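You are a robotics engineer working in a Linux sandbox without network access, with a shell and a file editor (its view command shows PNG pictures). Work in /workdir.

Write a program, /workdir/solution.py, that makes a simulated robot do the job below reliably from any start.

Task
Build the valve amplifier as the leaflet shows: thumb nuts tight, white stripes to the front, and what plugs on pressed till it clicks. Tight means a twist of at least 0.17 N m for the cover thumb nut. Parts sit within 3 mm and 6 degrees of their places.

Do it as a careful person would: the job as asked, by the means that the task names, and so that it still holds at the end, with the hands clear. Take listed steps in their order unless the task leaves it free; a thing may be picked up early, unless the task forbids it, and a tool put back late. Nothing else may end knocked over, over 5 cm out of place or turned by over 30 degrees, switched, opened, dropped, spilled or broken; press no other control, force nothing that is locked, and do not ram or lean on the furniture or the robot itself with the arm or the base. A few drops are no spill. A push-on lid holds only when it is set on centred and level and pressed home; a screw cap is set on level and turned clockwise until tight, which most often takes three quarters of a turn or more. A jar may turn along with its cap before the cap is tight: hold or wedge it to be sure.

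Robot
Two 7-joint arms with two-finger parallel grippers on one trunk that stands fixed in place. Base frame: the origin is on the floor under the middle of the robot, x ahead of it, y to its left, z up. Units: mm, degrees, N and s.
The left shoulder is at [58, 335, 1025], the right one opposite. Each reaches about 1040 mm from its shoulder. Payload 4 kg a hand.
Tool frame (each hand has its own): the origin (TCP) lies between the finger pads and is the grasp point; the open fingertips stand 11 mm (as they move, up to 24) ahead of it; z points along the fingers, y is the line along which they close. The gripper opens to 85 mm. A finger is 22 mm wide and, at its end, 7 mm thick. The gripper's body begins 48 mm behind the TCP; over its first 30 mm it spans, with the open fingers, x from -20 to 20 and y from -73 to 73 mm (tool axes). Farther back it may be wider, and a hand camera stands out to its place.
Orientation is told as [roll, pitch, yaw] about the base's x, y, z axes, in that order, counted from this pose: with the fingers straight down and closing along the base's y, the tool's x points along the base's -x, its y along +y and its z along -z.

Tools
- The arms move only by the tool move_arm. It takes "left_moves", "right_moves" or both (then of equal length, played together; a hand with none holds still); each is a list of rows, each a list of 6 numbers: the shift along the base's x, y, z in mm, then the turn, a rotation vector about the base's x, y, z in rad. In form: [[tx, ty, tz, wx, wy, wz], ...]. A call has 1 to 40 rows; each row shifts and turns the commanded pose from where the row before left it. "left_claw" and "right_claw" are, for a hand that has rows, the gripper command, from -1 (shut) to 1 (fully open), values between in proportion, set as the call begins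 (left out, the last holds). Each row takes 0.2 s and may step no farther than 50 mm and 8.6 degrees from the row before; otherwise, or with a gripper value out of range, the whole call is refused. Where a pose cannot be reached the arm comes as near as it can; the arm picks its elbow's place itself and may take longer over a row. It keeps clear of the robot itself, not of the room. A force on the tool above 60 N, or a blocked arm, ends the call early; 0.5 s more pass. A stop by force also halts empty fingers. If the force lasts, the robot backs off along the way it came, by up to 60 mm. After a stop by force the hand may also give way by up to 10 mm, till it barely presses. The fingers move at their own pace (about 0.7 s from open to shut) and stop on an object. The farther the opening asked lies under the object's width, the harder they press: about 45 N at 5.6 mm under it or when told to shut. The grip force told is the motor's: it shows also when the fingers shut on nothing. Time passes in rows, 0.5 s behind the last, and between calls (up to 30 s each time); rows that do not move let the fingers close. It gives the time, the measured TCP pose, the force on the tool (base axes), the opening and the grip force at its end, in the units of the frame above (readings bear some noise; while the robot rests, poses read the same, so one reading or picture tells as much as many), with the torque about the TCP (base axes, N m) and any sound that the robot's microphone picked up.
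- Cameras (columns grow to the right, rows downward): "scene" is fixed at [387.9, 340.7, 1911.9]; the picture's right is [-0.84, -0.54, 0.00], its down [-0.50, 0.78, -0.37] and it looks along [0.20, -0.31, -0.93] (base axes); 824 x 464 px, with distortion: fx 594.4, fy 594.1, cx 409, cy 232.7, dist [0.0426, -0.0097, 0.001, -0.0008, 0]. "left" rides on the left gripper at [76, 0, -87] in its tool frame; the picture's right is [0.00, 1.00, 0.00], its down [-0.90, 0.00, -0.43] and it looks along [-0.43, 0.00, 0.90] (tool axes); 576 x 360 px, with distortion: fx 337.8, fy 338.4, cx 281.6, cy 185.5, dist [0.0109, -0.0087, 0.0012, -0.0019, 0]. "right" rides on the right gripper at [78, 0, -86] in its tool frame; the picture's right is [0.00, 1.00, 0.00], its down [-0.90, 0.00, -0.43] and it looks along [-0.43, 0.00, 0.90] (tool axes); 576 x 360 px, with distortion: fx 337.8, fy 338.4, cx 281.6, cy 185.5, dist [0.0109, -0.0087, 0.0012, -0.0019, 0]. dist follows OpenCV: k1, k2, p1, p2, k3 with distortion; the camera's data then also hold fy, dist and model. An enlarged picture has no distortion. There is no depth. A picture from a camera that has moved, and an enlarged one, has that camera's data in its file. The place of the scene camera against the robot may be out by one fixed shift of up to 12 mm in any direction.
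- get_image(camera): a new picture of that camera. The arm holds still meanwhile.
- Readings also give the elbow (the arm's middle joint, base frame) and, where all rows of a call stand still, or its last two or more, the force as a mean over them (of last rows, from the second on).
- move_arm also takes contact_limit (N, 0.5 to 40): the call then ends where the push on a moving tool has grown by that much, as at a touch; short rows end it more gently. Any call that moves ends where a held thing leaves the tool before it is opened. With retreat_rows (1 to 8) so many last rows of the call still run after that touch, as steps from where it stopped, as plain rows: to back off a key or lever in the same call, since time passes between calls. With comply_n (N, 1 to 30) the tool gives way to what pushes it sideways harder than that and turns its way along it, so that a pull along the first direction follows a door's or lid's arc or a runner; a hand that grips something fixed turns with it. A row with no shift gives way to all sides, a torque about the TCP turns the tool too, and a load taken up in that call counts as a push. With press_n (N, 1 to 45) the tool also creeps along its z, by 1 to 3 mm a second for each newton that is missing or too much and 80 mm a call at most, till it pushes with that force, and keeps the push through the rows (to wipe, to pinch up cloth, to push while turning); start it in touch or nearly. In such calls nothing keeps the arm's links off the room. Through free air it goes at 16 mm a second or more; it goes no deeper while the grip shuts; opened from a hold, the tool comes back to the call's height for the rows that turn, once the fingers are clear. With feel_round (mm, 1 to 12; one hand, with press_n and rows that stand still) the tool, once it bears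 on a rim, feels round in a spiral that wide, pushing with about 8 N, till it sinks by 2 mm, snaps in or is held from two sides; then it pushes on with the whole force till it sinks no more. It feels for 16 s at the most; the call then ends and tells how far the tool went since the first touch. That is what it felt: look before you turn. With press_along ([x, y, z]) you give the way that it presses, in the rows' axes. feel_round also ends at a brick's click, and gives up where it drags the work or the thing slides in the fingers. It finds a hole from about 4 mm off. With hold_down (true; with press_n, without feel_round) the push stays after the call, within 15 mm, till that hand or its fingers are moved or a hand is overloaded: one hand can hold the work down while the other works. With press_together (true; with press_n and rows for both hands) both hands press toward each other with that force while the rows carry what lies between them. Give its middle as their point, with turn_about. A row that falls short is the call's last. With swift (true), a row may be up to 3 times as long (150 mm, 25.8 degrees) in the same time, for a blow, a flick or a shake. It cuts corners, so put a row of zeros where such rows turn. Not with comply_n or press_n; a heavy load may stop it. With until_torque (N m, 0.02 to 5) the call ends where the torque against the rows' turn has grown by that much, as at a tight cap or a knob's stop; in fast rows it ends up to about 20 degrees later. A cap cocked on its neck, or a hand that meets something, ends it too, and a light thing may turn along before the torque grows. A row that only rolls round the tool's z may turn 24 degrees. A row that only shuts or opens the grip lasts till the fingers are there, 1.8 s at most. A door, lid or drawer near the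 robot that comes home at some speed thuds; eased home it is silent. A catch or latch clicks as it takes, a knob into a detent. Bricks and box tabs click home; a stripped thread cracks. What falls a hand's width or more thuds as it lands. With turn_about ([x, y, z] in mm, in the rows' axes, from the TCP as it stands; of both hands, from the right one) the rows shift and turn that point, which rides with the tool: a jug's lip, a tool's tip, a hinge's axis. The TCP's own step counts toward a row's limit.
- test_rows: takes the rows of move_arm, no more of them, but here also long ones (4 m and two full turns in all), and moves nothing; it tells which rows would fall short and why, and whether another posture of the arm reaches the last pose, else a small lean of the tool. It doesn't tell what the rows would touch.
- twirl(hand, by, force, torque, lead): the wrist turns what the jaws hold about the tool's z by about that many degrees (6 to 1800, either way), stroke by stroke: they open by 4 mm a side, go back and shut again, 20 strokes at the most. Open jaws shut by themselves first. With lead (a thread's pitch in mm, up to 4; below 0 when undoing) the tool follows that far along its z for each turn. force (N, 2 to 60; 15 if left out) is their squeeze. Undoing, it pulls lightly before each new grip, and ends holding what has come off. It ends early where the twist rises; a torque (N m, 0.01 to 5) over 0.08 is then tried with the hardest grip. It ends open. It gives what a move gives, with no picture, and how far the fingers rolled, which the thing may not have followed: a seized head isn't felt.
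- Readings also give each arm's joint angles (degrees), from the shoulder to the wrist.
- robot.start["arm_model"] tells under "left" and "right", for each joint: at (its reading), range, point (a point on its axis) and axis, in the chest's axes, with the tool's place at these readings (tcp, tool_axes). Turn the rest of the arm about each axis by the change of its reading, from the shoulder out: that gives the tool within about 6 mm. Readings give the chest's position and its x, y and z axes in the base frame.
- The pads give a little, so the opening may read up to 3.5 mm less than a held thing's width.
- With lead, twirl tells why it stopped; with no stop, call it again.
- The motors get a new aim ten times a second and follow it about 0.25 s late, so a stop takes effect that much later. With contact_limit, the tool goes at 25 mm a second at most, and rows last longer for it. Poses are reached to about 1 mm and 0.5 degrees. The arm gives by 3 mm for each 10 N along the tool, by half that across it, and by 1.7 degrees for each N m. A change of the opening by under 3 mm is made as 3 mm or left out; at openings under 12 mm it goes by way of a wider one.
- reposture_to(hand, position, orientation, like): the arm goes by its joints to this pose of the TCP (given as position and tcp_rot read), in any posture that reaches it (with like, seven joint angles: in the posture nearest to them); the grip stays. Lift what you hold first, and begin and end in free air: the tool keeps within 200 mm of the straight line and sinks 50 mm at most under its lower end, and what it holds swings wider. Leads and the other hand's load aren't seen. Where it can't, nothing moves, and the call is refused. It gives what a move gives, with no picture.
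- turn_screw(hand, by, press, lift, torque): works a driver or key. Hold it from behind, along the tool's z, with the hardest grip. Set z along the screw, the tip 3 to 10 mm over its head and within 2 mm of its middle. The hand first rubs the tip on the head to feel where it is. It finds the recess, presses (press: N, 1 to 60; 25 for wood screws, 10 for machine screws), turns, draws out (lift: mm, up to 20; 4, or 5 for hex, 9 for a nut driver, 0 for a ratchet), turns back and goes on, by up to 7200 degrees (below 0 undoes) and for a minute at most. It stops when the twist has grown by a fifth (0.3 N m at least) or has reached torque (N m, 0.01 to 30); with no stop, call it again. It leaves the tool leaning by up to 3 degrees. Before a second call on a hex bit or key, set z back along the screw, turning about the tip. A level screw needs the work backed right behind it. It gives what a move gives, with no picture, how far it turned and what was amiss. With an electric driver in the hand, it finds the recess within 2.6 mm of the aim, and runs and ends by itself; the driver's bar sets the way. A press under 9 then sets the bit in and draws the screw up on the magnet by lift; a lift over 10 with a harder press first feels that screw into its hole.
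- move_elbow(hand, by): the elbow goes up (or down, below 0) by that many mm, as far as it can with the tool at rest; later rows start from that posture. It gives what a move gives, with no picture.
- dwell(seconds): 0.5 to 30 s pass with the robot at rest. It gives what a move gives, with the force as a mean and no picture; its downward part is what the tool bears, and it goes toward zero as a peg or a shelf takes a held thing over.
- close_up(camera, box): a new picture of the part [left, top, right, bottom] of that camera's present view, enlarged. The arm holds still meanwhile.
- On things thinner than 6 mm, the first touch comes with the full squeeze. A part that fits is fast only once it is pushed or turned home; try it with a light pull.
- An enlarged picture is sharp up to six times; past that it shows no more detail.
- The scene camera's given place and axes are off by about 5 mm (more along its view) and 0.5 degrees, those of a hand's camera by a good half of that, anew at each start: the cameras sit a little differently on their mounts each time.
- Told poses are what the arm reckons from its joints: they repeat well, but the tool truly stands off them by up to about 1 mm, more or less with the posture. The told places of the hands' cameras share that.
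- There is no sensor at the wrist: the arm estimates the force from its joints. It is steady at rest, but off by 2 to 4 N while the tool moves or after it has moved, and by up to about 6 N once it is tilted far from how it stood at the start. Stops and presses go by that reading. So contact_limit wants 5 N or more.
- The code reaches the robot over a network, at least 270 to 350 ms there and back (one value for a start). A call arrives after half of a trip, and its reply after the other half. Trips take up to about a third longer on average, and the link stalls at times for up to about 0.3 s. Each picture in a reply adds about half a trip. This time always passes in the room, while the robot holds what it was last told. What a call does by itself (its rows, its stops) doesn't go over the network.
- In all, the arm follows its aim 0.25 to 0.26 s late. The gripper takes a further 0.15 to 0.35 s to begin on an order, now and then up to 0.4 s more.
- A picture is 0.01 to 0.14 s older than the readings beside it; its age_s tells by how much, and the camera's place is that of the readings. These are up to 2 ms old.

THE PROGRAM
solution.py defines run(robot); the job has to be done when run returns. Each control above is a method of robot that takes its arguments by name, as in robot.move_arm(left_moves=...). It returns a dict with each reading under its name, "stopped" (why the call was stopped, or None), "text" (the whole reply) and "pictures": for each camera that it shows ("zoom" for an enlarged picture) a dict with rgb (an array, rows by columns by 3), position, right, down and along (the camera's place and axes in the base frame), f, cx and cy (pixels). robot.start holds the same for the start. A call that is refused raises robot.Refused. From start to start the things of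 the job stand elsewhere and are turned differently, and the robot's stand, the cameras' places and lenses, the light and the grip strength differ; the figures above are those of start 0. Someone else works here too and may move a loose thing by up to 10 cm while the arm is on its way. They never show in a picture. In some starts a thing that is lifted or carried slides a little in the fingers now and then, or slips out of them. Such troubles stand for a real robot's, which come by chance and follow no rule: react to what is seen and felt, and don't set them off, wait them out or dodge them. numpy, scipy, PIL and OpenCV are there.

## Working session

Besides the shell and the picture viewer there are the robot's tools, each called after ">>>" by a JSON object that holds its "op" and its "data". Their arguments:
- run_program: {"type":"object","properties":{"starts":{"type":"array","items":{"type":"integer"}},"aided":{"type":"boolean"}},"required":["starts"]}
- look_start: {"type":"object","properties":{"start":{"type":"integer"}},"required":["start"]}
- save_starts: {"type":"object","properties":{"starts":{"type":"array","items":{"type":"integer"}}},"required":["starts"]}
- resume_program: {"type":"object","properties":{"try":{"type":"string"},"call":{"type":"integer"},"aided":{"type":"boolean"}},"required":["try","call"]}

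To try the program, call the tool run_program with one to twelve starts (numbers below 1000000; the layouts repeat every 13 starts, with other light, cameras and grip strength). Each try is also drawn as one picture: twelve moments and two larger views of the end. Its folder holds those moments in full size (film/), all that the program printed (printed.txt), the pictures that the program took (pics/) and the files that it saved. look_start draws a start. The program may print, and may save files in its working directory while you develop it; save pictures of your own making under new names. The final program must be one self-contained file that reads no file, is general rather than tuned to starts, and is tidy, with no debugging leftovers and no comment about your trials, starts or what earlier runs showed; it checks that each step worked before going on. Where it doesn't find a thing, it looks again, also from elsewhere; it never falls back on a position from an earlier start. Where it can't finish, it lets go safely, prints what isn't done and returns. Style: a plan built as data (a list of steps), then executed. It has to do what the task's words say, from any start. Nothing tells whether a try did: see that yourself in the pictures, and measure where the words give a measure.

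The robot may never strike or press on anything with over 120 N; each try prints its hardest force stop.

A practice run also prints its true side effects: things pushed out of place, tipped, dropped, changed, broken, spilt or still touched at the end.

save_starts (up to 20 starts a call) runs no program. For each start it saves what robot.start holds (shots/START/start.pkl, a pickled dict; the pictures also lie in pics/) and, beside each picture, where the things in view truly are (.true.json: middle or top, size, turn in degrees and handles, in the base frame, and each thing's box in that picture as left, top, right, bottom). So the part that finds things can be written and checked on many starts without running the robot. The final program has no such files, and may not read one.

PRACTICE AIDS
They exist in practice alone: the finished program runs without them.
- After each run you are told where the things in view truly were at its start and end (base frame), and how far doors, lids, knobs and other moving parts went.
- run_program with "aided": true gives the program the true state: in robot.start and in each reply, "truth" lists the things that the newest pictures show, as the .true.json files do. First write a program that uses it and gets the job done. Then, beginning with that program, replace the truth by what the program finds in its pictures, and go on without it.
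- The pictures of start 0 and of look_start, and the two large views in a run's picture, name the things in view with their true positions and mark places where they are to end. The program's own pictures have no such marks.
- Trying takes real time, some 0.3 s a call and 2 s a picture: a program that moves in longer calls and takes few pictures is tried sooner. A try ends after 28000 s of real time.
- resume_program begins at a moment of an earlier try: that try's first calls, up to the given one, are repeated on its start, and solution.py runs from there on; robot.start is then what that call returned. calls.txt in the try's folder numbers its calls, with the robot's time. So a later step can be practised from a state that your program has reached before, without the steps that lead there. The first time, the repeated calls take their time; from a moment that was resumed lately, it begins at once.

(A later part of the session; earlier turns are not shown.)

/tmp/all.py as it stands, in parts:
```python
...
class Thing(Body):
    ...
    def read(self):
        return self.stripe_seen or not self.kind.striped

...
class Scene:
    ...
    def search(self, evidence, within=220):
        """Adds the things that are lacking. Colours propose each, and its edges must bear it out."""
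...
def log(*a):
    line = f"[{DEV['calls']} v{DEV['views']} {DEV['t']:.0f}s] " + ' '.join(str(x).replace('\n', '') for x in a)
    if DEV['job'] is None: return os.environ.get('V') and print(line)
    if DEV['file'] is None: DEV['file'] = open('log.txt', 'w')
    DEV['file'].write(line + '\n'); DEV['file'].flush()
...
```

```bash
cd /workdir; for d in runs/027_start*; do echo "== $d"; grep -E "PRINT" $d/log.txt | grep -v "done:" | cut -c1-120 | head -12; done 2>/dev/null | head -70
```

```text
== runs/027_start149
[171 v36 401s] PRINT   the thumb nut did not come up
[569 v162 1172s] PRINT   the power valve sits badly between the fingers
== runs/027_start150
== runs/027_start164
[221 v50 569s] PRINT   the fuse carrier has slipped
[281 v77 802s] PRINT   the fuse carrier could not be made out
[333 v99 1044s] PRINT   the fuse carrier could not be made out
[387 v125 1258s] PRINT   the fuse carrier could not be made out
[419 v140 1380s] PRINT   the fuse carrier could not be made out
[472 v164 1605s] PRINT   the fuse carrier could not be made out
[544 v192 1870s] PRINT   the fuse carrier could not be made out
[544 v192 1870s] PRINT FAILED put on fuse carrier 1
[885 v318 2572s] PRINT   the knob is not between the fingers as it was
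[944 v333 2673s] PRINT   the knob did not go into its place
[1006 v350 2773s] PRINT   the knob did not go into its place
[1049 v361 2857s] PRINT   the knob did not come up
== runs/027_start165
[271 v42 634s] PRINT   no fuse carrier can be gripped
== runs/027_start166
== runs/027_start167
[264 v47 602s] PRINT   no fuse carrier can be gripped
== runs/027_start168
[372 v82 856s] PRINT   the capacitor did not go into its place
[408 v98 906s] PRINT   the capacitor did not go into its place
```

```bash
cd /workdir; awk -F'[][ ]' '$2>=860 && $2<=950' runs/027_start164/log.txt | grep -vE "review False|chassis 0" | cut -c1-230 | head -110
```

```text
[860 v310 2530s]   call move_arm {'contact_limit': 7} stopped in row 5 (right hand): the force on the tool changed by as much as was asked; the commanded pose now l [] [-0.2, -0.3, 1.9] 25.5 []
[860 v310 2530s]     mv r 7 {'limit': 7} at [691.6 -35.7 853.2] err [-0.5 -0.  12.5] 0.2 F [-0.2 -0.3  1.9] Mz 0.17 w 25.5 q [ 16  67 -46  42  52  81 -83] 
[860 v310 2530s] lowered 10.2
[861 v310 2535s]   call move_arm {'press_n': 9, 'press_along': [0, 0, -1], 'feel_round': 4} stopped in row 3 (right hand): it sank and bears again, or is held from two sides; the commanded pose is now t [] [-0.8, 2.7, 2.1] 25.5 ['
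[861 v310 2535s]     mv r 3 {'ess_n': 9, 'along': [0, 0, -1], 'round': 4} at [691.2 -36.7 843.5] err [-0.4 -1.  -9.7] 0.7 F [-0.8  2.7  2.1] Mz 0.01 w 25.5 q [ 16  67 -45  44  52  79 -84] ['the right tool went since the first touc
[861 v310 2535s] felt 0.5 [-0.9 -1. ]
[862 v310 2537s]     mv r 2 {'limit': 7} at [691.5 -36.6 843.4] err [0.3 0.1 2.7] 0.2 F [-1.1  2.   5.7] Mz -0.04 w 25.5 q [ 16  67 -45  42  52  80 -84] 
[862 v310 2537s] lowered 0.4
[863 v310 2538s]   call move_arm {'press_n': 28, 'press_along': [0, 0, -1]} None [] [-8.3, -1.6, 24.7] 25.5 []
[863 v310 2538s]     mv r 3 {'ess_n': 28, 'along': [0, 0, -1]} at [691.4 -36.2 843.2] err [0.2 0.5 2.5] 0.4 F [-8.3 -1.6 24.7] Mz -0.06 w 25.5 q [ 16  67 -45  43  52  80 -84] 
[864 v310 2540s]   call move_arm {'press_n': 37, 'press_along': [0, 0, -1]} None [] [-13.5, -4.4, 34.1] 25.5 []
[864 v310 2540s]     mv r 3 {'ess_n': 37, 'along': [0, 0, -1]} at [691.7 -35.9 842.1] err [ 0.3  0.3 -1.1] 0.4 F [-13.5  -4.4  34.1] Mz -0.07 w 25.5 q [ 16  67 -44  43  52  79 -84] 
[865 v310 2541s]   call move_arm {'press_n': 45, 'press_along': [0, 0, -1]} None ['heard: snap'] [-16.0, -5.6, 41.2] 25.2 []
[865 v310 2541s]     mv r 3 {'ess_n': 45, 'along': [0, 0, -1]} at [692.  -36.8 838.4] err [ 0.3 -0.9 -3.7] 0.4 F [-16.   -5.6  41.2] Mz -0.18 w 25.2 q [ 16  67 -44  44  51  78 -84] 
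[866 v310 2543s]   call move_arm {'press_n': 6, 'press_along': [0, 0, -1]} None [] [-3.8, 0.3, 10.7] 25.2 []
[866 v310 2543s]     mv r 3 {'ess_n': 6, 'along': [0, 0, -1]} at [692.1 -36.8 838.4] err [0.1 0.  0. ] 0.2 F [-3.8  0.3 10.7] Mz -0.2 w 25.2 q [ 16  67 -44  43  51  78 -84] 
[867 v310 2545s]     mv r 1 {'_claw': -0.25} at [692.  -36.8 838.4] err [-0.1  0.   0. ] 0.2 F [-0.7  2.   2. ] Mz 0.04 w 31.9 q [ 16  67 -44  44  51  78 -84] 
[868 v310 2546s]     mv r 3 {} at [691.5 -36.6 888.1] err [-0.6  0.2 -5.8] 0.8 F [ 0.2  0.2 -0.5] Mz -0.11 w 31.9 q [ 18  64 -44  39  49  84 -80] 
[869 v310 2547s]     mv r 1 {} at [692.2 -36.4 893.3] err [ 0.1  0.4 -0.6] 0.5 F [0.6 0.5 0.4] Mz -0.06 w 31.9 q [ 18  64 -44  37  48  85 -80] 
[870 v311 2547s] top stripe 152
[870 v311 2547s] check knob True 0.84 68 [-0.1  0.1 -0.3] 0.2 3.2
[870 v311 2547s] PRINT done: put on knob 1
[870 v311 2547s] == done; next: put on knob 2 cpu 858 real 4290
[870 v311 2547s] plan knob [ 659.1 -362.8  771.1] 1 right 5.0 margin 9.0 w 26 tilts 10 10 to [700.3  19.7 813.7] 0 True
[871 v311 2552s]     mv r 9 {'_claw': -0.01} at [ 655.2 -363.5  819.7] err [-0.8  0.  -0.2] 0.3 F [-0.5  3.4  2.2] Mz -0.11 w 42.0 q [-34  61 -60  82  58  59 -16] 
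[872 v312 2552s] review True knob 0 [ 659.1 -362.8  771.1] [-2.   1.4 -0.5] 0.79 48 3.9 3.4
[872 v312 2552s] top stripe 158
[872 v312 2552s] plan knob [ 657.2 -361.4  770.6] 0 right 5.9 margin 9.0 w 26 tilts 10 10 to [700.3  19.7 813.7] 0 True
[873 v312 2556s]     mv r 7 {'_claw': -0.01} at [ 659.  -358.9  821.3] err [ 0.4 -0.4 -0.1] 0.4 F [-1.5  0.   0.6] Mz -0.17 w 42.0 q [-20  68 -60  61  61  86  32] 
[874 v313 2556s] review True knob 0 [ 657.2 -361.4  770.6] [-0.3 -1.  -1. ] 0.92 63 3.6 3.6
[874 v313 2556s] top stripe 146
[875 v313 2558s]     mv r 1 {} at [ 657.6 -359.6  821. ] err [-0.8 -0.1 -0.5] 0.4 F [-1.   0.6  1.6] Mz -0.12 w 42.0 q [-20  68 -60  61  61  86  32] 
[876 v313 2560s]     mv r 4 {'limit': 9} at [ 658.1 -359.7  790.2] err [-0.3 -0.2 -0.1] 0.3 F [-1.2  0.7  2.6] Mz 0.18 w 42.0 q [-20  70 -58  62  62  83  31] 
[877 v314 2560s] at grasp 0.88 88 3.3 [ 0.1 -0.3  0.1 -0.2  0.2 -0. ] hand off [ 0.3 -0.4  0.2]
[878 v314 2563s]     mv r 1 {'_claw': -1.0} at [ 658.1 -359.4  790.3] err [-0.2 -0.1  0.2] 0.1 F [-1.1  0.6  3. ] Mz 0.16 w 25.5 q [-20  70 -58  62  62  83  31] 
[879 v314 2564s]     mv r 2 {} at [ 657.4 -359.4  811.4] err [-0.9 -0.1 -0.7] 0.1 F [-1.1  0.4  0.9] Mz -0.16 w 25.5 q [-20  68 -60  61  62  86  31] 
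[880 v314 2568s]     mv r 15 {} at [697.6  19.3 880.6] err [ 0.6 -0.7 -0.2] 0.2 F [-2.   0.9  1.2] Mz 0.0 w 25.5 q [ 18  72 -69  33  71  88 125] 
[882 v316 2568s] witness 0.56 355 [0.4 0.1 0.5]
[882 v316 2568s] held 2 0.41 36 2.34 [[-0.3 -0.7  1.1] [ 0.  -0.1 -0. ]] 0.55 42 0.57 [[-3.4 -0.1 -7.3] [-0.   6.3  0. ]]
[882 v316 2568s] top stripe 133
[882 v316 2568s] line up [-0.4  0.6 37.1] 0.3 0.69
[883 v316 2572s]     mv r 3 {'limit': 9} at [697.3  19.  860.4] err [-0.2 -0.4 -0.5] 0.2 F [0.4 2.2 2.9] Mz -0.1 w 25.5 q [ 17  74 -71  36  73  87 124] 
[885 v318 2572s] witness 0.52 352 [0.3 0.1 0.3]
[885 v318 2572s] held 2 0.0 0 0.0 [[-0.  0. -0.] [ 0.  0.  0.]] 0.0 0 0.0 [[-0.  0. -0.] [ 0.  0.  0.]]
[885 v318 2572s] 
[885 v318 2572s] PRINT   the knob is not between the fingers as it was
[887 v318 2578s]     mv r 1 {} at [697.7  19.8 880.5] err [ 0.5  0.4 -0.4] 0.0 F [-1.   1.1  1.6] Mz 0.07 w 25.5 q [ 18  73 -70  33  72  88 125] 
[888 v318 2581s]     mv r 9 {} at [ 595.5 -209.3  809.6] err [0.8 0.7 0.5] 0.2 F [-0.9  1.1  0. ] Mz -0.01 w 25.5 q [-22  68 -75  93  77  71 112] 
[889 v319 2581s] held 1 0.74 89 3.72 [[-0.1  0.   0.1] [-0.   0.2  0. ]] 0.73 88 3.72 [[-0.2  0.   0.2] [-0.   0.2  0. ]]
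[889 v319 2581s] top stripe 130
[889 v319 2581s] line up [ 1.   0.5 18.1] 0.4 1.14
[890 v319 2584s]     mv r 3 {'limit': 9} at [ 595.2 -209.9  794.9] err [ 0.4  0.1 -0.6] 0.3 F [-2.6  1.3  1. ] Mz 0.11 w 25.5 q [-22  69 -74  94  78  70 112] 
[891 v319 2586s]   call move_arm {'contact_limit': 7} stopped in row 4 (right hand): the force on the tool changed by as much as was asked; the commanded pose now l [] [-0.6, 2.0, 1.5] 25.5 []
[891 v319 2586s]     mv r 4 {'limit': 7} at [ 594.9 -209.7  791.1] err [0.1 0.3 3.6] 0.3 F [-0.6  2.   1.5] Mz 0.06 w 25.5 q [-22  69 -73  94  79  69 112] 
[891 v319 2586s] lowered -0.4
[892 v319 2587s]     mv r 1 {'_claw': -0.01} at [ 594.9 -209.7  791.1] err [0. 0. 0.] 0.0 F [-0.5  2.2  1.1] Mz 0.06 w 42.0 q [-22  69 -73  94  79  69 112] 
[893 v319 2590s]     mv r 2 {} at [ 594.7 -210.4  817. ] err [-0.2 -0.7 -1.2] 0.0 F [0.  0.9 0.5] Mz -0.19 w 42.0 q [-22  66 -74  93  76  71 114] 
[893 v319 2590s] plan knob [ 598.  -210.   770.9] 0 right 5.9 margin 9.0 w 26 tilts 10 10 to [700.9  18.9 813.3] 0 True
[894 v319 2596s]     mv r 23 {'_claw': -0.01} at [ 594.4 -209.9  819.1] err [-0.6  0.9 -0.6] 0.3 F [0.1 0.6 1.1] Mz -0.03 w 42.0 q [-18  53 -54  94  57  52 -41] 
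[895 v320 2596s] review True knob 0 [ 598.  -210.   770.9] [-1.3  0.6 -0. ] 0.9 56 3.8 3.6
[895 v320 2596s] top stripe 150
[896 v320 2598s]     mv r 1 {} at [ 593.5 -211.3  818.6] err [-0.2 -1.1 -0.8] 0.6 F [-0.2  0.2  0.8] Mz 0.02 w 42.0 q [-18  53 -54  94  57  51 -41] 
[897 v320 2601s]     mv r 3 {'limit': 9} at [ 593.4 -211.3  789.6] err [-0.3 -1.1 -0.1] 0.3 F [-0.6  1.6  2.3] Mz -0.03 w 42.0 q [-17  56 -52  95  60  49 -42] 
[898 v321 2601s] at grasp 0.9 73 3.8 [-0.2 -0.  -0.1  0.   0.1 -0. ] hand off [-0.3  0.8 -0.3]
[899 v321 2604s]     mv r 1 {'_claw': -1.0} at [ 593.3 -211.3  789.5] err [-0.1 -0.1 -0.4] 0.1 F [-0.6  1.6  2.5] Mz -0.04 w 25.5 q [-17  56 -52  95  60  49 -42] 
[900 v321 2605s]     mv r 2 {} at [ 593.1 -211.8  811.2] err [-0.3 -0.6 -0.7] 0.1 F [-0.4 -0.1  0.7] Mz -0.17 w 25.5 q [-18  54 -54  94  57  51 -40] 
[901 v321 2608s]     mv r 8 {} at [697.5  19.5 907.1] err [-0.   1.2 -0.4] 0.4 F [-0.1  0.6 -0.1] Mz -0.06 w 25.5 q [ 19  66 -50  34  50  83 -36] 
[903 v323 2608s] witness 0.63 380 [ 0.2 -0.6  1.7]
[903 v323 2608s] held 2 0.81 106 3.87 [[-0.1 -0.  -0.2] [-0.  -0.1  0. ]] 0.81 105 3.87 [[-0.1 -0.  -0.3] [-0.  -0.1  0. ]]
[903 v323 2608s] top stripe 162
[903 v323 2608s] line up [ 1.2 -0.6 65. ] 0.7 1.28
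[904 v323 2613s]     mv r 6 {'limit': 9} at [696.8  18.6 858.9] err [-0.1 -0.3 -1. ] 0.2 F [0.4 2.  0.9] Mz 0.04 w 25.5 q [ 17  68 -51  40  52  77 -40] 
[906 v325 2613s] witness 0.63 417 [-0.1 -0.3  0.5]
[906 v325 2613s] held 2 0.8 65 3.55 [[ 0.2 -0.  -0.6] [ 0.1  0.1  0. ]] 0.6 69 3.0 [[-2.6 -0.3  4.1] [ 0.   9.8 -0. ]]
[906 v325 2613s] top stripe 168
[906 v325 2613s] line up [-0.1  0.3 17.3] 0.1 0.39
[907 v325 2616s]     mv r 2 {'limit': 9} at [696.6  18.9 859.5] err [-0.5  0.3 -0.3] 0.1 F [0.4 2.1 0.9] Mz 0.05 w 25.5 q [ 17  68 -51  40  52  77 -40] 
[908 v325 2619s]     mv r 10 {'limit': 7} at [696.7  18.9 842.9] err [-0.4  0.3  2.9] 0.2 F [-2.4  0.6  5.7] Mz -0.04 w 25.5 q [ 17  69 -50  41  53  75 -40] 
[908 v325 2619s] lowered 0.6
[909 v325 2620s]   call move_arm {'press_n': 28, 'press_along': [0, 0, -1]} None [] [-9.2, -3.3, 23.6] 25.5 []
[909 v325 2620s]     mv r 3 {'ess_n': 28, 'along': [0, 0, -1]} at [696.6  19.  842.7] err [-0.5  0.4  2.7] 0.6 F [-9.2 -3.3 23.6] Mz -0.05 w 25.5 q [ 17  69 -50  42  52  74 -41] 
[910 v325 2622s]   call move_arm {'press_n': 37, 'press_along': [0, 0, -1]} None [] [-12.1, -4.4, 33.1] 25.5 []
[910 v325 2622s]     mv r 3 {'ess_n': 37, 'along': [0, 0, -1]} at [697.1  19.2 841.2] err [ 0.5  0.2 -1.5] 0.6 F [-12.1  -4.4  33.1] Mz -0.06 w 25.5 q [ 17  68 -49  43  53  73 -41] 
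[911 v325 2623s]   call move_arm {'press_n': 45, 'press_along': [0, 0, -1]} None [] [-16.1, -7.2, 44.3] 25.2 []
[911 v325 2623s]     mv r 3 {'ess_n': 45, 'along': [0, 0, -1]} at [697.3  19.  840.7] err [ 0.2 -0.2 -0.5] 0.2 F [-16.1  -7.2  44.3] Mz -0.1 w 25.2 q [ 17  68 -49  43  52  73 -41] 
[912 v325 2625s]     mv r 3 {} at [697.4  19.  840.6] err [0.1 0.  5.9] 0.1 F [-17.3  -8.4  50.9] Mz -0.15 w 25.2 q [ 17  68 -49  43  52  73 -41] 
[913 v325 2626s]   call move_arm {'press_n': 6, 'press_along': [0, 0, -1]} None [] [-5.6, -0.6, 16.9] 25.2 []
[913 v325 2626s]     mv r 3 {'ess_n': 6, 'along': [0, 0, -1]} at [697.6  19.1 840.7] err [0.3 0.1 6. ] 0.5 F [-5.6 -0.6 16.9] Mz -0.09 w 25.2 q [ 17  68 -49  42  52  74 -41] 
[914 v325 2628s]     mv r 2 {} at [696.2  18.3 851.4] err [ -1.4  -0.8 -12.4] 0.7 F [0.3 1.8 1.9] Mz -0.06 w 25.2 q [ 17  68 -49  41  51  76 -40] 
[915 v325 2629s]     mv r 1 {} at [697.3  19.2 864.2] err [-0.3  0.1  0.4] 0.0 F [-0.5  2.2  0.8] Mz -0.14 w 25.2 q [ 18  67 -48  40  50  76 -39] 
[917 v327 2629s] witness 0.64 418 [-0.1 -0.4  0.7]
[917 v327 2629s] held 2 0.74 69 3.83 [[ 1.  -0.   2.1] [ 0.  -0.6 -0. ]] 0.8 78 3.86 [[ 1.8 -0.   0.2] [-0.1 -0.5  0. ]]
[917 v327 2629s] top stripe 172
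[917 v327 2629s] line up [-0.4  0.3 23.1] 5.2 0.51
[918 v327 2632s]     mv r 2 {'limit': 9} at [699.1  19.1 859.2] err [ 0.6 -0.   0.2] 0.5 F [-1.5  2.6  2.3] Mz -0.02 w 25.2 q [ 18  67 -47  39  50  76 -44] 
[920 v329 2632s] witness 0.44 295 [-0.5 -1.1  1.4]
[920 v329 2632s] held 2 0.81 66 3.67 [[-0.1 -0.   0.2] [ 0.  -0.2 -0. ]] 0.75 61 3.64 [[-0.7  0.   1.9] [ 0.1 -0.4  0. ]]
[920 v329 2632s] top stripe 155
[920 v329 2632s] line up [ 0.5  0.2 18.1] 0.3 0.53
[921 v329 2636s]     mv r 2 {'limit': 9} at [698.2  19.  857.8] err [-0.5  0.  -1.1] 0.2 F [-1.8  2.9  1.7] Mz -0.09 w 25.2 q [ 18  67 -47  40  50  76 -44] 
[922 v329 2639s]     mv r 10 {'limit': 7} at [697.4  19.2 840.9] err [-1.3  0.2  1.8] 0.3 F [-1.9  1.2  5.1] Mz 0.18 w 25.2 q [ 18  68 -46  42  50  74 -46] 
[922 v329 2639s] lowered -0.5
[923 v329 2640s]   call move_arm {'press_n': 28, 'press_along': [0, 0, -1]} None [] [-8.6, -2.8, 24.1] 25.2 []
[923 v329 2640s]     mv r 3 {'ess_n': 28, 'along': [0, 0, -1]} at [697.5  19.3 840.7] err [-1.2  0.3  1.6] 0.3 F [-8.6 -2.8 24.1] Mz 0.2 w 25.2 q [ 18  68 -46  41  50  74 -45] 
[924 v329 2642s]   call move_arm {'press_n': 37, 'press_along': [0, 0, -1]} None [] [-12.5, -5.2, 35.9] 25.2 []
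[924 v329 2642s]     mv r 3 {'ess_n': 37, 'along': [0, 0, -1]} at [697.5  19.3 840.7] err [0. 0. 0.] 0.1 F [-12.5  -5.2  35.9] Mz 0.19 w 25.2 q [ 18  68 -46  41  50  74 -45] 
[925 v329 2643s]   call move_arm {'press_n': 45, 'press_along': [0, 0, -1]} None [] [-15.6, -7.1, 44.3] 25.2 []
[925 v329 2643s]     mv r 3 {'ess_n': 45, 'along': [0, 0, -1]} at [697.5  19.3 840.6] err [ 0.   0.  -0.1] 0.1 F [-15.6  -7.1  44.3] Mz 0.17 w 25.2 q [ 18  68 -46  41  50  74 -45] 
[926 v329 2645s]     mv r 3 {} at [697.6  19.4 840.6] err [0.1 0.1 6. ] 0.0 F [-18.   -8.7  51.4] Mz 0.15 w 25.2 q [ 18  68 -46  41  50  74 -45] 
[927 v329 2646s]   call move_arm {'press_n': 6, 'press_along': [0, 0, -1]} None [] [-7.3, -2.3, 17.3] 25.2 []
```

```bash
cd /workdir; sed -n '906,912p' runs/027_start164/calls.txt | cut -c1-200; cat > t80.py <<'E'
import re,glob,collections
rows=[]
for d in sorted(glob.glob('runs/02[2-7]_start*')):
    try: L=open(d+'/log.txt').read().splitlines()
    except: continue
    kind=None; seq=[]
    for l in L:
        m=re.search(r'\] plan (\D+?) \[.*tilts (\d+) (\d+)',l)
        if m: kind,tilt=m.group(1),int(m.group(3))
        m=re.search(r"call move_arm \{'press_n': (28|37|45).*\} (\S+) (\[.*?\]) \[(.*?)\]",l)
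        if m:
            F=[float(x) for x in m.group(4).split(',')]
            snap='snap' in m.group(3) or 'click' in m.group(3)
            if snap or m.group(1)=='45': rows.append((kind,d[5:],tilt,int(m.group(1)),snap,round((F[0]**2+F[1]**2)**.5/F[2],2)))
for k in sorted({r[0] for r in rows}):
    R=[r for r in rows if r[0]==k]
    print(k,collections.Counter((r[3],r[4]) for r in R))
    if k=='knob':
        by=collections.defaultdict(list)
        for r in R: by[r[1]].append((r[2],r[3],'' if r[4] else 'NO',r[5]))
        for a,b in by.items(): print('  ',a,b[:7])
    else: print('   ',[r[1:] for r in R if r[3]==45][:12])
E
python3 t80.py | cut -c1-330
```

```text
906 2613.7 s close_up
907 2615.7 s move_arm
908 2618.7 s move_arm
909 2620.2 s move_arm
910 2621.7 s move_arm
911 2623.2 s move_arm
912 2624.7 s move_arm
capacitor Counter({(37, True): 17, (28, True): 5, (45, True): 2})
    [('022_start153', 20, 45, True, 0.47), ('027_start150', 20, 45, True, 0.35)]
driver valve Counter({(28, True): 12, (37, True): 7})
    []
fuse carrier Counter({(37, True): 5, (28, True): 1, (45, False): 1})
    [('027_start164', 30, 45, False, 0.24)]
knob Counter({(37, True): 11, (28, True): 7, (45, False): 6, (45, True): 5})
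   022_start151 [(10, 28, '', 0.43)]
   022_start152 [(0, 28, '', 0.42)]
   022_start153 [(20, 37, '', 0.5)]
   027_start149 [(10, 28, '', 0.54), (0, 45, '', 0.41), (10, 37, '', 0.44)]
   027_start150 [(0, 28, '', 0.44), (10, 37, '', 0.4), (0, 28, '', 0.42)]
   027_start164 [(10, 45, '', 0.41), (10, 45, 'NO', 0.4), (10, 45, 'NO', 0.39), (10, 45, 'NO', 0.35), (10, 45, 'NO', 0.39), (10, 45, 'NO', 0.37), (10, 45, 'NO', 0.28)]
   027_start165 [(0, 37, '', 0.48), (0, 37, '', 0.31), (0, 28, '', 0.43)]
   027_start166 [(20, 37, '', 0.5), (10, 45, '', 0.32), (0, 37, '', 0.34)]
   027_start167 [(0, 37, '', 0.51), (0, 37, '', 0.37), (10, 28, '', 0.43)]
   027_start168 [(10, 45, '', 0.28), (0, 37, '', 0.36), (20, 37, '', 0.31)]
power valve Counter({(28, True): 25, (37, True): 13})
    []
rectifier Counter({(37, True): 9, (28, True): 2})
    []
```

```bash
cd /workdir; cat > solution.py <<'E'
import numpy as np
def run(robot):
    def mv(rows,**k):
        r=robot.move_arm(right_moves=rows,**k)
        print({a:b for a,b in k.items() if a!='press_along'},np.round(rows[0][:3],1),r['time'],r['right_position'],r['right_tcp_rot'],r['right_force'],r['right_wrist_torque'],r['right_width'],str(r['stopped'])[:60],[l for l in r['text'].splitlines() if l.startswith('heard')])
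        return r
    z=[[0.]*6]*3
    mv(z)
    for f in (20,28,37,45):
        r=mv(z*2,press_n=f,press_along=[0,0,-1],comply_n=3)
        if 'snap' in r['text']: break
    mv(z,press_n=6,press_along=[0,0,-1],comply_n=3)
    mv(z)
    mv(z[:1],right_claw=0.0)
    mv([[0,0,15,0,0,0]]*3)
E
```

```text
(no output)
```

>>> {"op": "resume_program", "data": {"try": "027_start164", "call": 908, "aided": true}}

```text
start 164: the program ran to its end; ended at 2636 s after 9 calls; force stops 0; side effects: va fuse on the floor; picture: runs/028_start164/film.png
truly, at the start (base frame, mm): amplifier chassis middle [629.0, 27.0, 816.0], turned 84.0 degrees; transformer cover middle [738.0, -207.0, 785.0], turned -129.0 degrees; transformer cover middle [825.0, -306.0, 785.0], turned 146.0 degrees; rectifier valve middle [735.0, 385.0, 815.0], turned -65.0 degrees; power valve middle [575.0, 315.0, 808.0], turned -120.0 degrees; power valve middle [655.0, 385.0, 808.0], turned -80.0 degrees; power valve middle [655.0, 245.0, 808.0], turned -50.0 degrees; power valve middle [735.0, 315.0, 808.0], turned -105.0 degrees; driver valve middle [575.0, 245.0, 798.0], turned -125.0 degrees; driver valve middle [655.0, 315.0, 798.0], turned -70.0 degrees; filter capacitor middle [735.0, 245.0, 799.0], turned -60.0 degrees; filter capacitor middle [545.0, 411.0, 776.0], turned 109.0 degrees; cover thumb nut middle [690.0, -185.0, 768.0], turned -90.0 degrees; cover thumb nut middle [690.0, -253.0, 768.0], turned -90.0 degrees; fuse carrier middle [626.0, -258.0, 770.0], turned 137.0 degrees; pointer knob middle [545.0, -226.0, 770.0], turned 73.0 degrees
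truly, at the end (base frame, mm): amplifier chassis middle [629.0, 26.0, 816.0], turned 84.0 degrees; transformer cover middle [555.0, -85.0, 835.0], turned -97.0 degrees; transformer cover middle [580.0, 150.0, 835.0], turned 174.0 degrees; rectifier valve middle [641.0, 25.0, 863.0], turned 84.0 degrees; power valve middle [654.0, 147.0, 856.0], turned 84.0 degrees; power valve middle [648.0, 86.0, 856.0], turned 84.0 degrees; power valve middle [628.0, -96.0, 856.0], turned 84.0 degrees; power valve middle [635.0, -35.0, 856.0], turned 83.0 degrees; driver valve middle [690.0, -103.0, 846.0], turned 84.0 degrees; driver valve middle [716.0, 140.0, 846.0], turned 84.0 degrees; filter capacitor middle [562.0, -19.0, 847.0], turned 85.0 degrees; filter capacitor middle [573.0, 85.0, 847.0], turned 84.0 degrees; cover thumb nut middle [580.0, 150.0, 867.0], turned -127.0 degrees; fuse carrier middle [264.0, -25.0, 9.0], turned -86.0 degrees; pointer knob middle [695.0, -39.0, 824.0], turned 87.0 degrees; pointer knob middle [619.0, -385.0, 763.0], turned -4.0 degrees
{} [0. 0. 0.] 2620.2 [696.5, 19.0, 842.9] [0.0, 10.1, -171.5] [-2.4, 0.7, 5.7] [-0.36, -0.13, -0.03] 25.5 None []
{'press_n': 20, 'comply_n': 3} [0. 0. 0.] 2622.2 [696.3, 19.0, 842.8] [-0.2, 10.6, -171.6] [-4.1, 0.5, 18.9] [-0.43, -0.09, -0.02] 25.5 None []
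{'press_n': 28, 'comply_n': 3} [0. 0. 0.] 2624.3 [696.2, 18.9, 842.6] [-0.4, 11.3, -171.7] [-4.0, 0.8, 27.0] [-0.44, -0.15, -0.03] 25.5 None []
{'press_n': 37, 'comply_n': 3} [0. 0. 0.] 2626.4 [696.4, 18.7, 841.3] [-0.6, 11.9, -171.8] [-5.0, 0.1, 35.1] [-0.34, -0.23, -0.03] 25.5 None []
{'press_n': 45, 'comply_n': 3} [0. 0. 0.] 2629.0 [696.2, 18.5, 840.4] [-0.7, 11.1, -172.0] [-4.6, 0.3, 3.2] [-0.29, -0.08, 0.01] 25.5 stopped in row 6 (right hand): the arm was blocked (hand on  ['heard: snap']
{'press_n': 6, 'comply_n': 3} [0. 0. 0.] 2630.6 [696.2, 18.4, 840.4] [-1.0, 11.1, -172.2] [-2.4, 1.5, 5.6] [-0.38, 0.09, -0.17] 25.5 None []
{} [0. 0. 0.] 2632.1 [696.2, 18.4, 840.4] [-1.0, 11.1, -172.2] [-2.4, 1.5, 5.5] [-0.38, 0.09, -0.17] 25.5 None []
{'right_claw': 0.0} [0. 0. 0.] 2634.1 [696.2, 18.4, 840.4] [-1.0, 11.0, -172.2] [-1.2, 2.0, 1.0] [-0.49, -0.12, -0.04] 42.3 None []
{} [ 0  0 15] 2635.6 [696.2, 18.5, 882.6] [-0.6, 11.2, -171.6] [0.8, 2.2, 0.7] [-0.54, 0.22, -0.1] 42.3 None []
```

```bash
cd /workdir; cat > t81.py <<'E'
import re,glob,collections
by=collections.defaultdict(list)
for d in sorted(glob.glob('runs/02[2-7]_start*')):
    try: L=open(d+'/log.txt').read().splitlines()
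    except: continue
    lev=None
    for l in L:
        m=re.search(r'\] plan (\D+?) \[.*tilts (\d+) (\d+)',l)
        if m: kind,tilt=m.group(1),int(m.group(3))
        m=re.search(r"call move_arm \{'press_n': (28|37|45)",l)
        if m: lev=int(m.group(1))
        m=re.search(r"check (\D+) True \S+ \d+ \[.*\] (\S+) (\S+)$",l)
        if m and m.group(1) not in('cover','thumb nut','fuse carrier'): by[m.group(1),lev].append(f"{m.group(3)}@{tilt}")
for k in sorted(by): print(k,' '.join(by[k]))
E
python3 t81.py | cut -c1-420; awk -F'[][ ]' '$2>=1010 && $2<=1060' runs/027_start164/log.txt | grep -vE "review False|chassis 0" | cut -c1-200 | tail -42
```

```text
('capacitor', 28) 6.0@20 6.7@20 -3.4@30 3.7@38 -0.9@30 -1.2@20
('capacitor', 37) 4.7@20 5.5@20 2.2@20 -2.7@30 0.3@10 0.7@0 -0.1@30 -0.1@20 0.2@30 0.9@10 0.2@0 1.3@20 -0.3@30 0.3@30 1.3@20 -1.6@30 -0.0@20 2.5@20
('capacitor', 45) -2.0@20 1.8@20
('driver valve', 28) -0.1@10 1.1@0 -0.8@20 -0.7@30 -0.2@0 6.7@10 6.0@10 -0.0@10 -0.8@0 -0.0@0 -0.4@20 -0.1@0 -1.3@10
('driver valve', 37) 3.1@20 -0.7@30 -1.3@20 0.1@20 1.0@20 -0.9@30 -1.0@20
('knob', 28) 1.5@10 -0.3@0 -1.7@10 0.3@0 -0.1@0 -0.4@0 -0.8@10
('knob', 37) -0.1@20 0.3@10 -3.2@10 0.5@0 -0.4@0 1.4@20 -0.1@0 -0.2@0 -0.8@0 0.2@0 -0.7@20
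('knob', 45) -0.8@0 3.2@10 5.1@10 6.0@10 -3.6@10 -2.1@10
('power valve', 28) -0.4@10 0.5@20 -0.2@10 0.7@0 6.0@10 5.9@10 0.3@10 -0.7@0 -1.0@10 -0.5@10 0.5@10 -0.8@10 -2.0@10 1.9@20 0.7@20 -0.2@10 -0.5@0 1.1@10 -3.2@20 -0.5@10 1.4@0 -0.1@10 1.0@10 -1.1@0 0.1@10 1.2@20
('power valve', 37) 1.3@20 -0.2@30 0.0@20 -7.8@30 -9.4@30 0.8@10 -0.1@0 0.1@10 1.0@20 -0.1@30 -1.2@30 1.3@30 -0.6@20 0.6@20
('rectifier', 28) -0.9@0 0.5@10
('rectifier', 37) -0.7@10 -0.5@10 -0.4@10 -1.0@10 0.1@0 -0.2@10 -0.3@10 -0.9@10 1.3@10
[1030 v357 2819s]   call move_arm {'press_n': 28, 'press_along': [0, 0, -1]} None [] [-4.1, -1.5, 22.9] 25.5 []
[1030 v357 2819s]     mv r 3 {'ess_n': 28, 'along': [0, 0, -1]} at [698.5  19.1 842.1] err [0.5 0.1 2.8] 1.0 F [-4.1 -1.5 22.9] Mz 0.15 w 25.5 q [ 14  73 -66  42  68  80 137] 
[1031 v357 2820s]   call move_arm {'press_n': 37, 'press_along': [0, 0, -1]} None [] [-8.7, -4.4, 33.2] 25.5 []
[1031 v357 2820s]     mv r 3 {'ess_n': 37, 'along': [0, 0, -1]} at [699.   19.3 840.6] err [ 0.5  0.2 -1.5] 0.5 F [-8.7 -4.4 33.2] Mz 0.14 w 25.5 q [ 14  73 -66  42  68  79 136] 
[1032 v357 2822s]   call move_arm {'press_n': 45, 'press_along': [0, 0, -1]} None ['heard: snap'] [-9.5, -3.1, 39.7] 25.2 []
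[1032 v357 2822s]     mv r 3 {'ess_n': 45, 'along': [0, 0, -1]} at [699.7  19.2 835.5] err [ 0.7 -0.1 -5.1] 0.4 F [-9.5 -3.1 39.7] Mz -0.03 w 25.2 q [ 14  73 -65  43  68  78 136] 
[1033 v357 2824s]   call move_arm {'press_n': 6, 'press_along': [0, 0, -1]} None [] [0.2, 2.8, 10.9] 25.2 []
[1033 v357 2824s]     mv r 3 {'ess_n': 6, 'along': [0, 0, -1]} at [699.9  19.2 835.5] err [0.2 0.  0. ] 0.4 F [ 0.2  2.8 10.9] Mz -0.06 w 25.2 q [ 14  73 -65  42  67  78 136] 
[1034 v357 2825s]     mv r 1 {'_claw': -0.25} at [699.9  19.  835.5] err [ 0.  -0.2  0. ] 0.2 F [-0.7  1.9  1.9] Mz 0.13 w 31.9 q [ 14  73 -65  42  67  78 136] 
[1035 v357 2827s]     mv r 3 {} at [697.6  19.  880.8] err [-2.3 -0.2 -7.4] 1.4 F [-0.2  2.8 -0.2] Mz -0.14 w 31.9 q [ 16  70 -65  37  64  84 140] 
[1036 v357 2828s]     mv r 1 {} at [700.1  18.6 887.9] err [ 0.2 -0.6 -0.3] 0.1 F [-0.5  0.8 -0.1] Mz -0.16 w 31.9 q [ 16  70 -65  38  65  83 139] 
[1037 v358 2828s] top stripe 134
[1037 v358 2828s] check knob True 0.9 52 [ 0.  -0.3 -0. ] 0.7 5.1
[1038 v358 2838s]     mv r 40 {} at [ 412.6 -384.8 1151.8] err [-1.3  1.4  1.1] 0.4 F [1.2 1.1 0.6] Mz -0.1 w 31.9 q [-121    6  -81  101  -38   80  -58] 
[1039 v358 2840s]     mv r 4 {} at [ 388.4 -418.9 1170.9] err [-1.6  1.1  0.9] 0.1 F [0.7 2.3 1.7] Mz -0.34 w 31.9 q [-120    8  -73   98  -37   87  -79] 
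[1040 v358 2844s]     mv l 18 {'_claw': 0.41} at [680.9  41.2 931.4] err [ 0.1 -0.3 -0.6] 0.3 F [ 0.7 -2.3  1.9] Mz 0.09 w 60.0 q [ 16  61 -19  30   7  89 -25] 
[1041 v359 2844s] top stripe 127
[1041 v359 2844s] check knob True 0.95 77 [0.1 0.1 0.1] 0.2 6.0
[1041 v359 2844s] plan knob [700.4  18.8 824. ] 0 left 3.5 margin 9.0 w 26 tilts 10 10 to [700.4  18.8 814.6] 0 True
[1042 v359 2848s]     mv l 3 {'_claw': -0.01} at [698.   18.4 879.4] err [ 0.7 -0.8  0.6] 0.1 F [-0.4 -3.2  1.8] Mz -0.02 w 42.0 q [ 23  58 -15  46  17  69 -28] 
[1043 v360 2848s] review True knob 1 [700.4  18.8 824. ] [-0.2  0.2  0.3] 0.9 55 3.5 3.6
[1043 v360 2848s] top stripe 130
[1044 v360 2850s]     mv l 1 {} at [697.   19.  878.4] err [-0.  -0.3 -0.5] 0.5 F [-0.8 -2.5  1.8] Mz 0.13 w 42.0 q [ 24  58 -13  45  17  69 -35] 
[1045 v360 2852s]     mv l 3 {'limit': 9} at [697.3  18.9 848.5] err [ 0.3 -0.4 -0.6] 0.5 F [ 0.4 -1.8  2.5] Mz 0.05 w 42.0 q [ 24  59 -12  48  17  65 -35] 
[1046 v361 2852s] at grasp 0.87 70 3.6 [-0.1  0.   0.4  0.2  0.1 -0. ] hand off [-0.4  0.   0.5]
[1047 v361 2854s]     mv l 1 {'_claw': -1.0} at [697.5  18.7 849.4] err [ 0.8 -0.5  0.5] 0.1 F [ 0.2 -1.6  2.7] Mz 0.05 w 26.1 q [ 24  59 -12  48  17  65 -35] 
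[1048 v361 2855s]     mv l 2 {} at [697.7  18.7 849.5] err [  1.   -0.5 -21.4] 0.6 F [ 10.3  -6.3 -11.8] Mz 0.04 w 26.1 q [ 24  60 -12  47  17  66 -35] 
[1049 v361 2857s]   call move_arm {} stopped in row 2 (left hand): the arm was blocked; the commanded pose is now the measured one [] [2.1, -4.1, 1.5] 26.1 []
[1049 v361 2857s]     mv l 2 {} at [696.3  21.5 849.7] err [ -0.4   2.3 -43.2] 1.9 F [ 2.1 -4.1  1.5] Mz 0.16 w 26.1 q [ 23  60 -12  45  16  68 -34] 
[1049 v361 2857s] 
[1049 v361 2857s] PRINT   the knob did not come up
[1051 v361 2861s]     mv l 1 {'_claw': -0.06} at [695.9  21.7 850.1] err [-0.4  0.2  0.4] 0.0 F [-0.9 -3.   3.9] Mz 0.12 w 40.0 q [ 23  60 -12  45  16  68 -34] 
[1051 v361 2861s] plan knob [700.2  19.1 824.7] 0 left 6.9 margin 5.0 w 26 tilts 10 10 to [700.4  18.8 814.6] 0 True
[1052 v361 2868s]     mv l 26 {'_claw': -0.11} at [695.6  18.9 875.1] err [-1.4 -0.3 -0.4] 0.4 F [ 0.2 -2.1  2.8] Mz 0.12 w 36.8 q [ 16  62 -39  46  41  72 136] 
[1054 v362 2872s]     mv l 9 {'_claw': 0.41} at [ 660.3   60.2 1018. ] err [0.1 1.5 0.3] 0.2 F [ 1.3 -1.9  1.9] Mz -0.01 w 60.0 q [  3  43 -39  59  23  67  86] 
[1055 v363 2872s] review True knob 1 [700.2  19.1 824.7] [-1.6  2.8 -0.6] 0.81 49 3.0 2.6
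[1055 v363 2872s] top stripe 111
[1055 v363 2872s] plan knob [698.6  21.9 824.1] 1 left 4.3 margin 5.0 w 26 tilts 10 10 to [700.4  18.8 814.6] 0 True
[1056 v363 2876s]     mv l 8 {'_claw': -0.11} at [695.8  21.  881.3] err [ 0.3 -1.   0.5] 0.4 F [ 1.1 -1.9  2.1] Mz 0.09 w 38.0 q [ 16  62 -39  44  41  75 136] 
[1058 v364 2878s]     mv l 1 {} at [695.8  21.9 881.1] err [ 0.3 -0.1  0.3] 0.4 F [ 0.3 -2.1  2.6] Mz 0.03 w 38.0 q [ 16  62 -39  45  41  74 136] 
[1059 v364 2880s]     mv l 4 {'limit': 9} at [696.2  21.9 844.9] err [ 0.7 -0.1  0. ] 0.4 F [-0.1 -2.1  2.6] Mz 0.11 w 38.0 q [ 15  63 -38  48  42  70 134] 
[1060 v365 2880s] at grasp 0.0 0 0.0 [0. 0. 0. 0. 0. 0.] hand off [-0.3  0.1  0.2]
```

```bash
cd /workdir; awk -F'[][ ]' '$2>=335 && $2<=445' runs/027_start168/log.txt | grep -vE "review False|chassis 0|  mv |witness" | cut -c1-190 | head -90
```

```text
[337 v65 808s] holder 0.64 78 [-0.6  1.3 -0.2]
[338 v66 808s] held 2 0.46 172 4.57 [[-0.8 -0.   0.1] [-0.2 -1.6 -0. ]] 0.56 214 4.44 [[-3.4  0.3  0.3] [-0.4  1.6  0. ]]
[338 v66 808s] line up [ 1.8 -0.7 54. ] 0.5 1.98
[340 v67 812s] holder 0.73 80 [-0.   0.4  0. ]
[341 v68 812s] held 2 0.53 169 4.44 [[-0.2  0.   0.4] [-0.7 -1.4 -0. ]] 0.52 165 4.45 [[ 0.1  0.   0.4] [-0.7 -2.  -0.1]]
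[341 v68 812s] line up [-0.  -1.5 15.6] 0.3 1.52
[343 v69 816s] holder 0.67 86 [0.1 0.2 0. ]
[344 v70 816s] held 2 0.52 166 4.3 [[-0.4  0.2  0.4] [-0.4 -1.5 -0. ]] 0.56 183 4.09 [[-2.8  0.6  0.5] [-0.2  1.2 -0. ]]
[344 v70 816s] line up [ 0.4 -0.6 16.7] 0.5 0.83
[346 v70 822s]   call move_arm {'contact_limit': 7} stopped in row 7 (left hand): the force on the tool changed by as much as was asked; the commanded pose now li [] [2.4, -0.3, 1.2] 30.2 []
[346 v70 822s] lowered 7.8
[347 v70 823s]   call move_arm {'contact_limit': 7} stopped in row 3 (left hand): the force on the tool changed by as much as was asked; the commanded pose now li [] [2.4, -0.3, 1.5] 30.2 []
[347 v70 823s] lowered 7.8
[349 v71 824s] holder 0.59 79 [-1.   0.2  0. ]
[350 v72 824s] held 2 0.44 146 4.43 [[-0.7  0.1  0.5] [-0.4 -1.6 -0. ]] 0.5 164 4.46 [[-1.7  0.1  0.6] [-0.5 -2.  -0.1]]
[350 v72 824s] line up [ 0.3  0.3 19.1] 0.3 0.48
[352 v73 828s] holder 0.59 76 [-0.2  0.5  0.1]
[353 v74 828s] held 2 0.4 130 4.41 [[-0.3  0.   0.3] [-0.2 -1.   0. ]] 0.49 157 4.6 [[-2.1  0.   0.7] [-0.4 -2.7 -0.1]]
[353 v74 828s] line up [-0.5 -0.2 17.2] 2.4 1.07
[355 v75 832s] holder 0.58 60 [-0.3 -0.2  0. ]
[356 v76 832s] held 2 0.55 173 4.48 [[-0.1  0.  -0. ] [-0.2  0.1 -0. ]] 0.53 181 4.39 [[-2.7  0.3  0. ] [ 0.3  5.2 -0.1]]
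[356 v76 832s] line up [-0.2  0.5 15.7] 0.3 0.61
[358 v76 838s]   call move_arm {'contact_limit': 7} stopped in row 8 (left hand): the force on the tool changed by as much as was asked; the commanded pose now li [] [2.5, -0.8, 2.0] 30.2 []
[358 v76 838s] lowered 7.6
[359 v76 839s]   call move_arm {'contact_limit': 7} stopped in row 4 (left hand): the force on the tool changed by as much as was asked; the commanded pose now li [] [2.7, -0.6, 2.0] 30.2 []
[359 v76 839s] lowered 7.7
[361 v77 840s] holder 0.7 87 [ 1.5 -0.4 -0.2]
[362 v78 840s] held 2 0.54 174 4.82 [[ 0.2 -0.  -0.1] [-0.1  0.6 -0. ]] 0.56 188 4.81 [[-0.7 -0.1 -0.2] [-0.2  3.9  0. ]]
[362 v78 840s] line up [-2.4  1.  20. ] 0.5 2.64
[364 v79 844s] holder 0.62 64 [-0.8 -0.2  0.2]
[365 v80 844s] held 2 0.48 152 4.48 [[ 0.3  0.1 -0. ] [ 0.1  0.1 -0. ]] 0.49 161 4.21 [[-1.2  0.3  0.6] [ 0.6  5.7 -0.2]]
[365 v80 844s] line up [ 1.3 -0.  15.7] 0.3 1.38
[367 v81 847s] holder 0.62 76 [ 0.5 -0.  -0.1]
[368 v82 847s] held 2 0.54 171 4.61 [[ 0.  -0.   0. ] [-0.1  0.2 -0. ]] 0.55 173 4.62 [[-0.  -0.  -0. ] [-0.1  0.3 -0. ]]
[368 v82 847s] line up [ 0.1 -0.4 16.7] 0.5 0.51
[370 v82 853s]   call move_arm {'contact_limit': 7} stopped in row 7 (left hand): the force on the tool changed by as much as was asked; the commanded pose now li [] [2.1, 0.3, 0.9] 30.2 []
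[370 v82 853s] lowered 7.9
[371 v82 855s]   call move_arm {'contact_limit': 7} stopped in row 4 (left hand): the force on the tool changed by as much as was asked; the commanded pose now li [] [2.4, 0.3, 0.9] 30.2 []
[371 v82 855s] lowered 7.9
[372 v82 856s] 
[372 v82 856s] PRINT   the capacitor did not go into its place
[376 v83 861s] holder 0.68 86 [ 1.6 -0.1 -0.1]
[377 v84 861s] held 2 0.53 192 5.39 [[-0.4 -0.   0.1] [-0.5  0.5 -0. ]] 0.55 208 5.24 [[-1.9  0.4  0.1] [ 0.6  4.8 -0.1]]
[377 v84 861s] line up [-0.3  0.9 53.9] 0.3 1.02
[379 v85 866s] holder 0.64 79 [0.  1.1 0. ]
[380 v86 866s] held 2 0.52 166 4.78 [[-0.2  0.2  0.2] [-0.2 -0.1 -0. ]] 0.52 166 4.78 [[-0.3  0.2  0.2] [-0.3 -0.1 -0. ]]
[380 v86 866s] line up [ 0.3 -1.7 16.2] 0.5 1.79
[382 v87 870s] holder 0.65 78 [ 0.  -0.5  0.1]
[383 v88 870s] held 2 0.55 176 4.82 [[-0.2  0.   0.1] [-0.1 -0.   0. ]] 0.54 173 4.82 [[-0.4 -0.   0.1] [-0.1  0.2 -0. ]]
[383 v88 870s] line up [-0.6  0.1 16.1] 0.2 0.59
[385 v88 875s]   call move_arm {'contact_limit': 7} stopped in row 7 (left hand): the force on the tool changed by as much as was asked; the commanded pose now li [] [2.2, 0.1, 0.5] 30.2 []
[385 v88 875s] lowered 7.7
[386 v88 877s]   call move_arm {'contact_limit': 7} stopped in row 4 (left hand): the force on the tool changed by as much as was asked; the commanded pose now li [] [2.2, 0.1, 0.5] 30.2 []
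[386 v88 877s] lowered 7.7
[388 v89 878s] holder 0.73 92 [ 0.2 -0.2  0. ]
[389 v90 878s] held 2 0.55 178 5.01 [[ 0.  -0.   0. ] [-0.1  0.3 -0. ]] 0.55 178 4.97 [[-0.1 -0.   0. ] [-0.2  0.7 -0. ]]
[389 v90 878s] line up [ 0.2  0.4 20.1] 0.3 0.49
[391 v91 882s] holder 0.67 78 [-0.6  0.5  0. ]
[392 v92 882s] held 2 0.55 175 4.76 [[-0.2  0.1  0.1] [-0.1 -0.1  0. ]] 0.54 171 4.75 [[-0.3  0.1  0.1] [-0.2 -0.1 -0. ]]
[392 v92 882s] line up [-0.1 -0.4 15.7] 0.4 0.43
[394 v92 887s]   call move_arm {'contact_limit': 7} stopped in row 8 (left hand): the force on the tool changed by as much as was asked; the commanded pose now li [] [1.5, 0.9, 0.9] 30.2 []
[394 v92 887s] lowered 7.8
[395 v92 889s]   call move_arm {'contact_limit': 7} stopped in row 4 (left hand): the force on the tool changed by as much as was asked; the commanded pose now li [] [1.6, 0.5, 0.9] 30.2 []
[395 v92 889s] lowered 7.8
[397 v93 890s] holder 0.76 93 [ 0.2 -0.4 -0. ]
[398 v94 890s] held 2 0.56 182 5.02 [[-0.2 -0.1  0.1] [-0.1  0.3 -0. ]] 0.54 176 4.92 [[-0.4 -0.1  0.1] [-0.2  0.9 -0. ]]
[398 v94 890s] line up [ 0.2 -0.1 20.1] 0.2 0.25
[400 v95 894s] holder 0.63 69 [-0.2  1.3  0.1]
[401 v96 894s] held 2 0.52 166 4.75 [[-0.3 -0.   0.1] [-0.  -0.   0. ]] 0.51 169 4.96 [[-2.3 -0.1  0.5] [-0.6  2.1  0.1]]
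[401 v96 894s] line up [ 0.7 -1.2 15.4] 0.2 1.37
[403 v97 897s] holder 0.59 72 [ 0.2 -0.9 -0. ]
[404 v98 897s] held 2 0.54 175 5.05 [[-0.2  0.1  0.2] [-0.2  0.1 -0. ]] 0.53 173 5.02 [[-0.5  0.1  0.2] [-0.3  0.2  0. ]]
[404 v98 897s] line up [-0.6  0.7 16.9] 0.5 0.96
[406 v98 903s]   call move_arm {'contact_limit': 7} stopped in row 7 (left hand): the force on the tool changed by as much as was asked; the commanded pose now li [] [2.7, -0.6, -0.6] 30.2 [
[406 v98 903s] lowered 7.7
[407 v98 904s]   call move_arm {'contact_limit': 7} stopped in row 4 (left hand): the force on the tool changed by as much as was asked; the commanded pose now li [] [2.9, -0.5, -0.6] 30.2 [
[407 v98 904s] lowered 7.7
[408 v98 906s] 
[408 v98 906s] PRINT   the capacitor did not go into its place
[412 v99 911s] holder 0.7 93 [ 1.  -1.1 -0.1]
[413 v100 911s] held 2 0.54 216 5.67 [[-0.3 -0.6 -0.1] [ 0.6  0.2 -0. ]] 0.51 207 5.52 [[-1.8 -0.6 -0.1] [ 0.6  3.  -0.1]]
[413 v100 911s] line up [-0.5  2.  53.4] 0.5 2.11
[415 v101 916s] holder 0.57 68 [0.6 1.7 0.2]
[416 v102 916s] held 2 0.43 152 5.18 [[-0.  -0.   1.9] [ 0.4  0.2 -0. ]] 0.51 188 5.29 [[ 2.3 -0.2  3.7] [ 0.8  6.  -0.3]]
[416 v102 916s] line up [-0.2 -1.8 19.3] 6.0 3.87
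[418 v103 919s] holder 0.69 76 [-0.8  2.3  0. ]
[419 v104 919s] held 2 0.42 145 5.17 [[-0.2 -0.4  0.5] [ 1.  -0.8  0.1]] 0.45 164 5.04 [[ -3.3  -0.2  -3.3] [  0.5 -10.2   0.4]]
[419 v104 919s] line up [ 0.6 -2.5 16.4] 0.2 2.66
[421 v104 924s]   call move_arm {'contact_limit': 7} stopped in row 5 (left hand): the force on the tool changed by as much as was asked; the commanded pose now li [] [1.4, 0.6, -0.7] 30.2 [
[421 v104 924s] lowered 12.3
```

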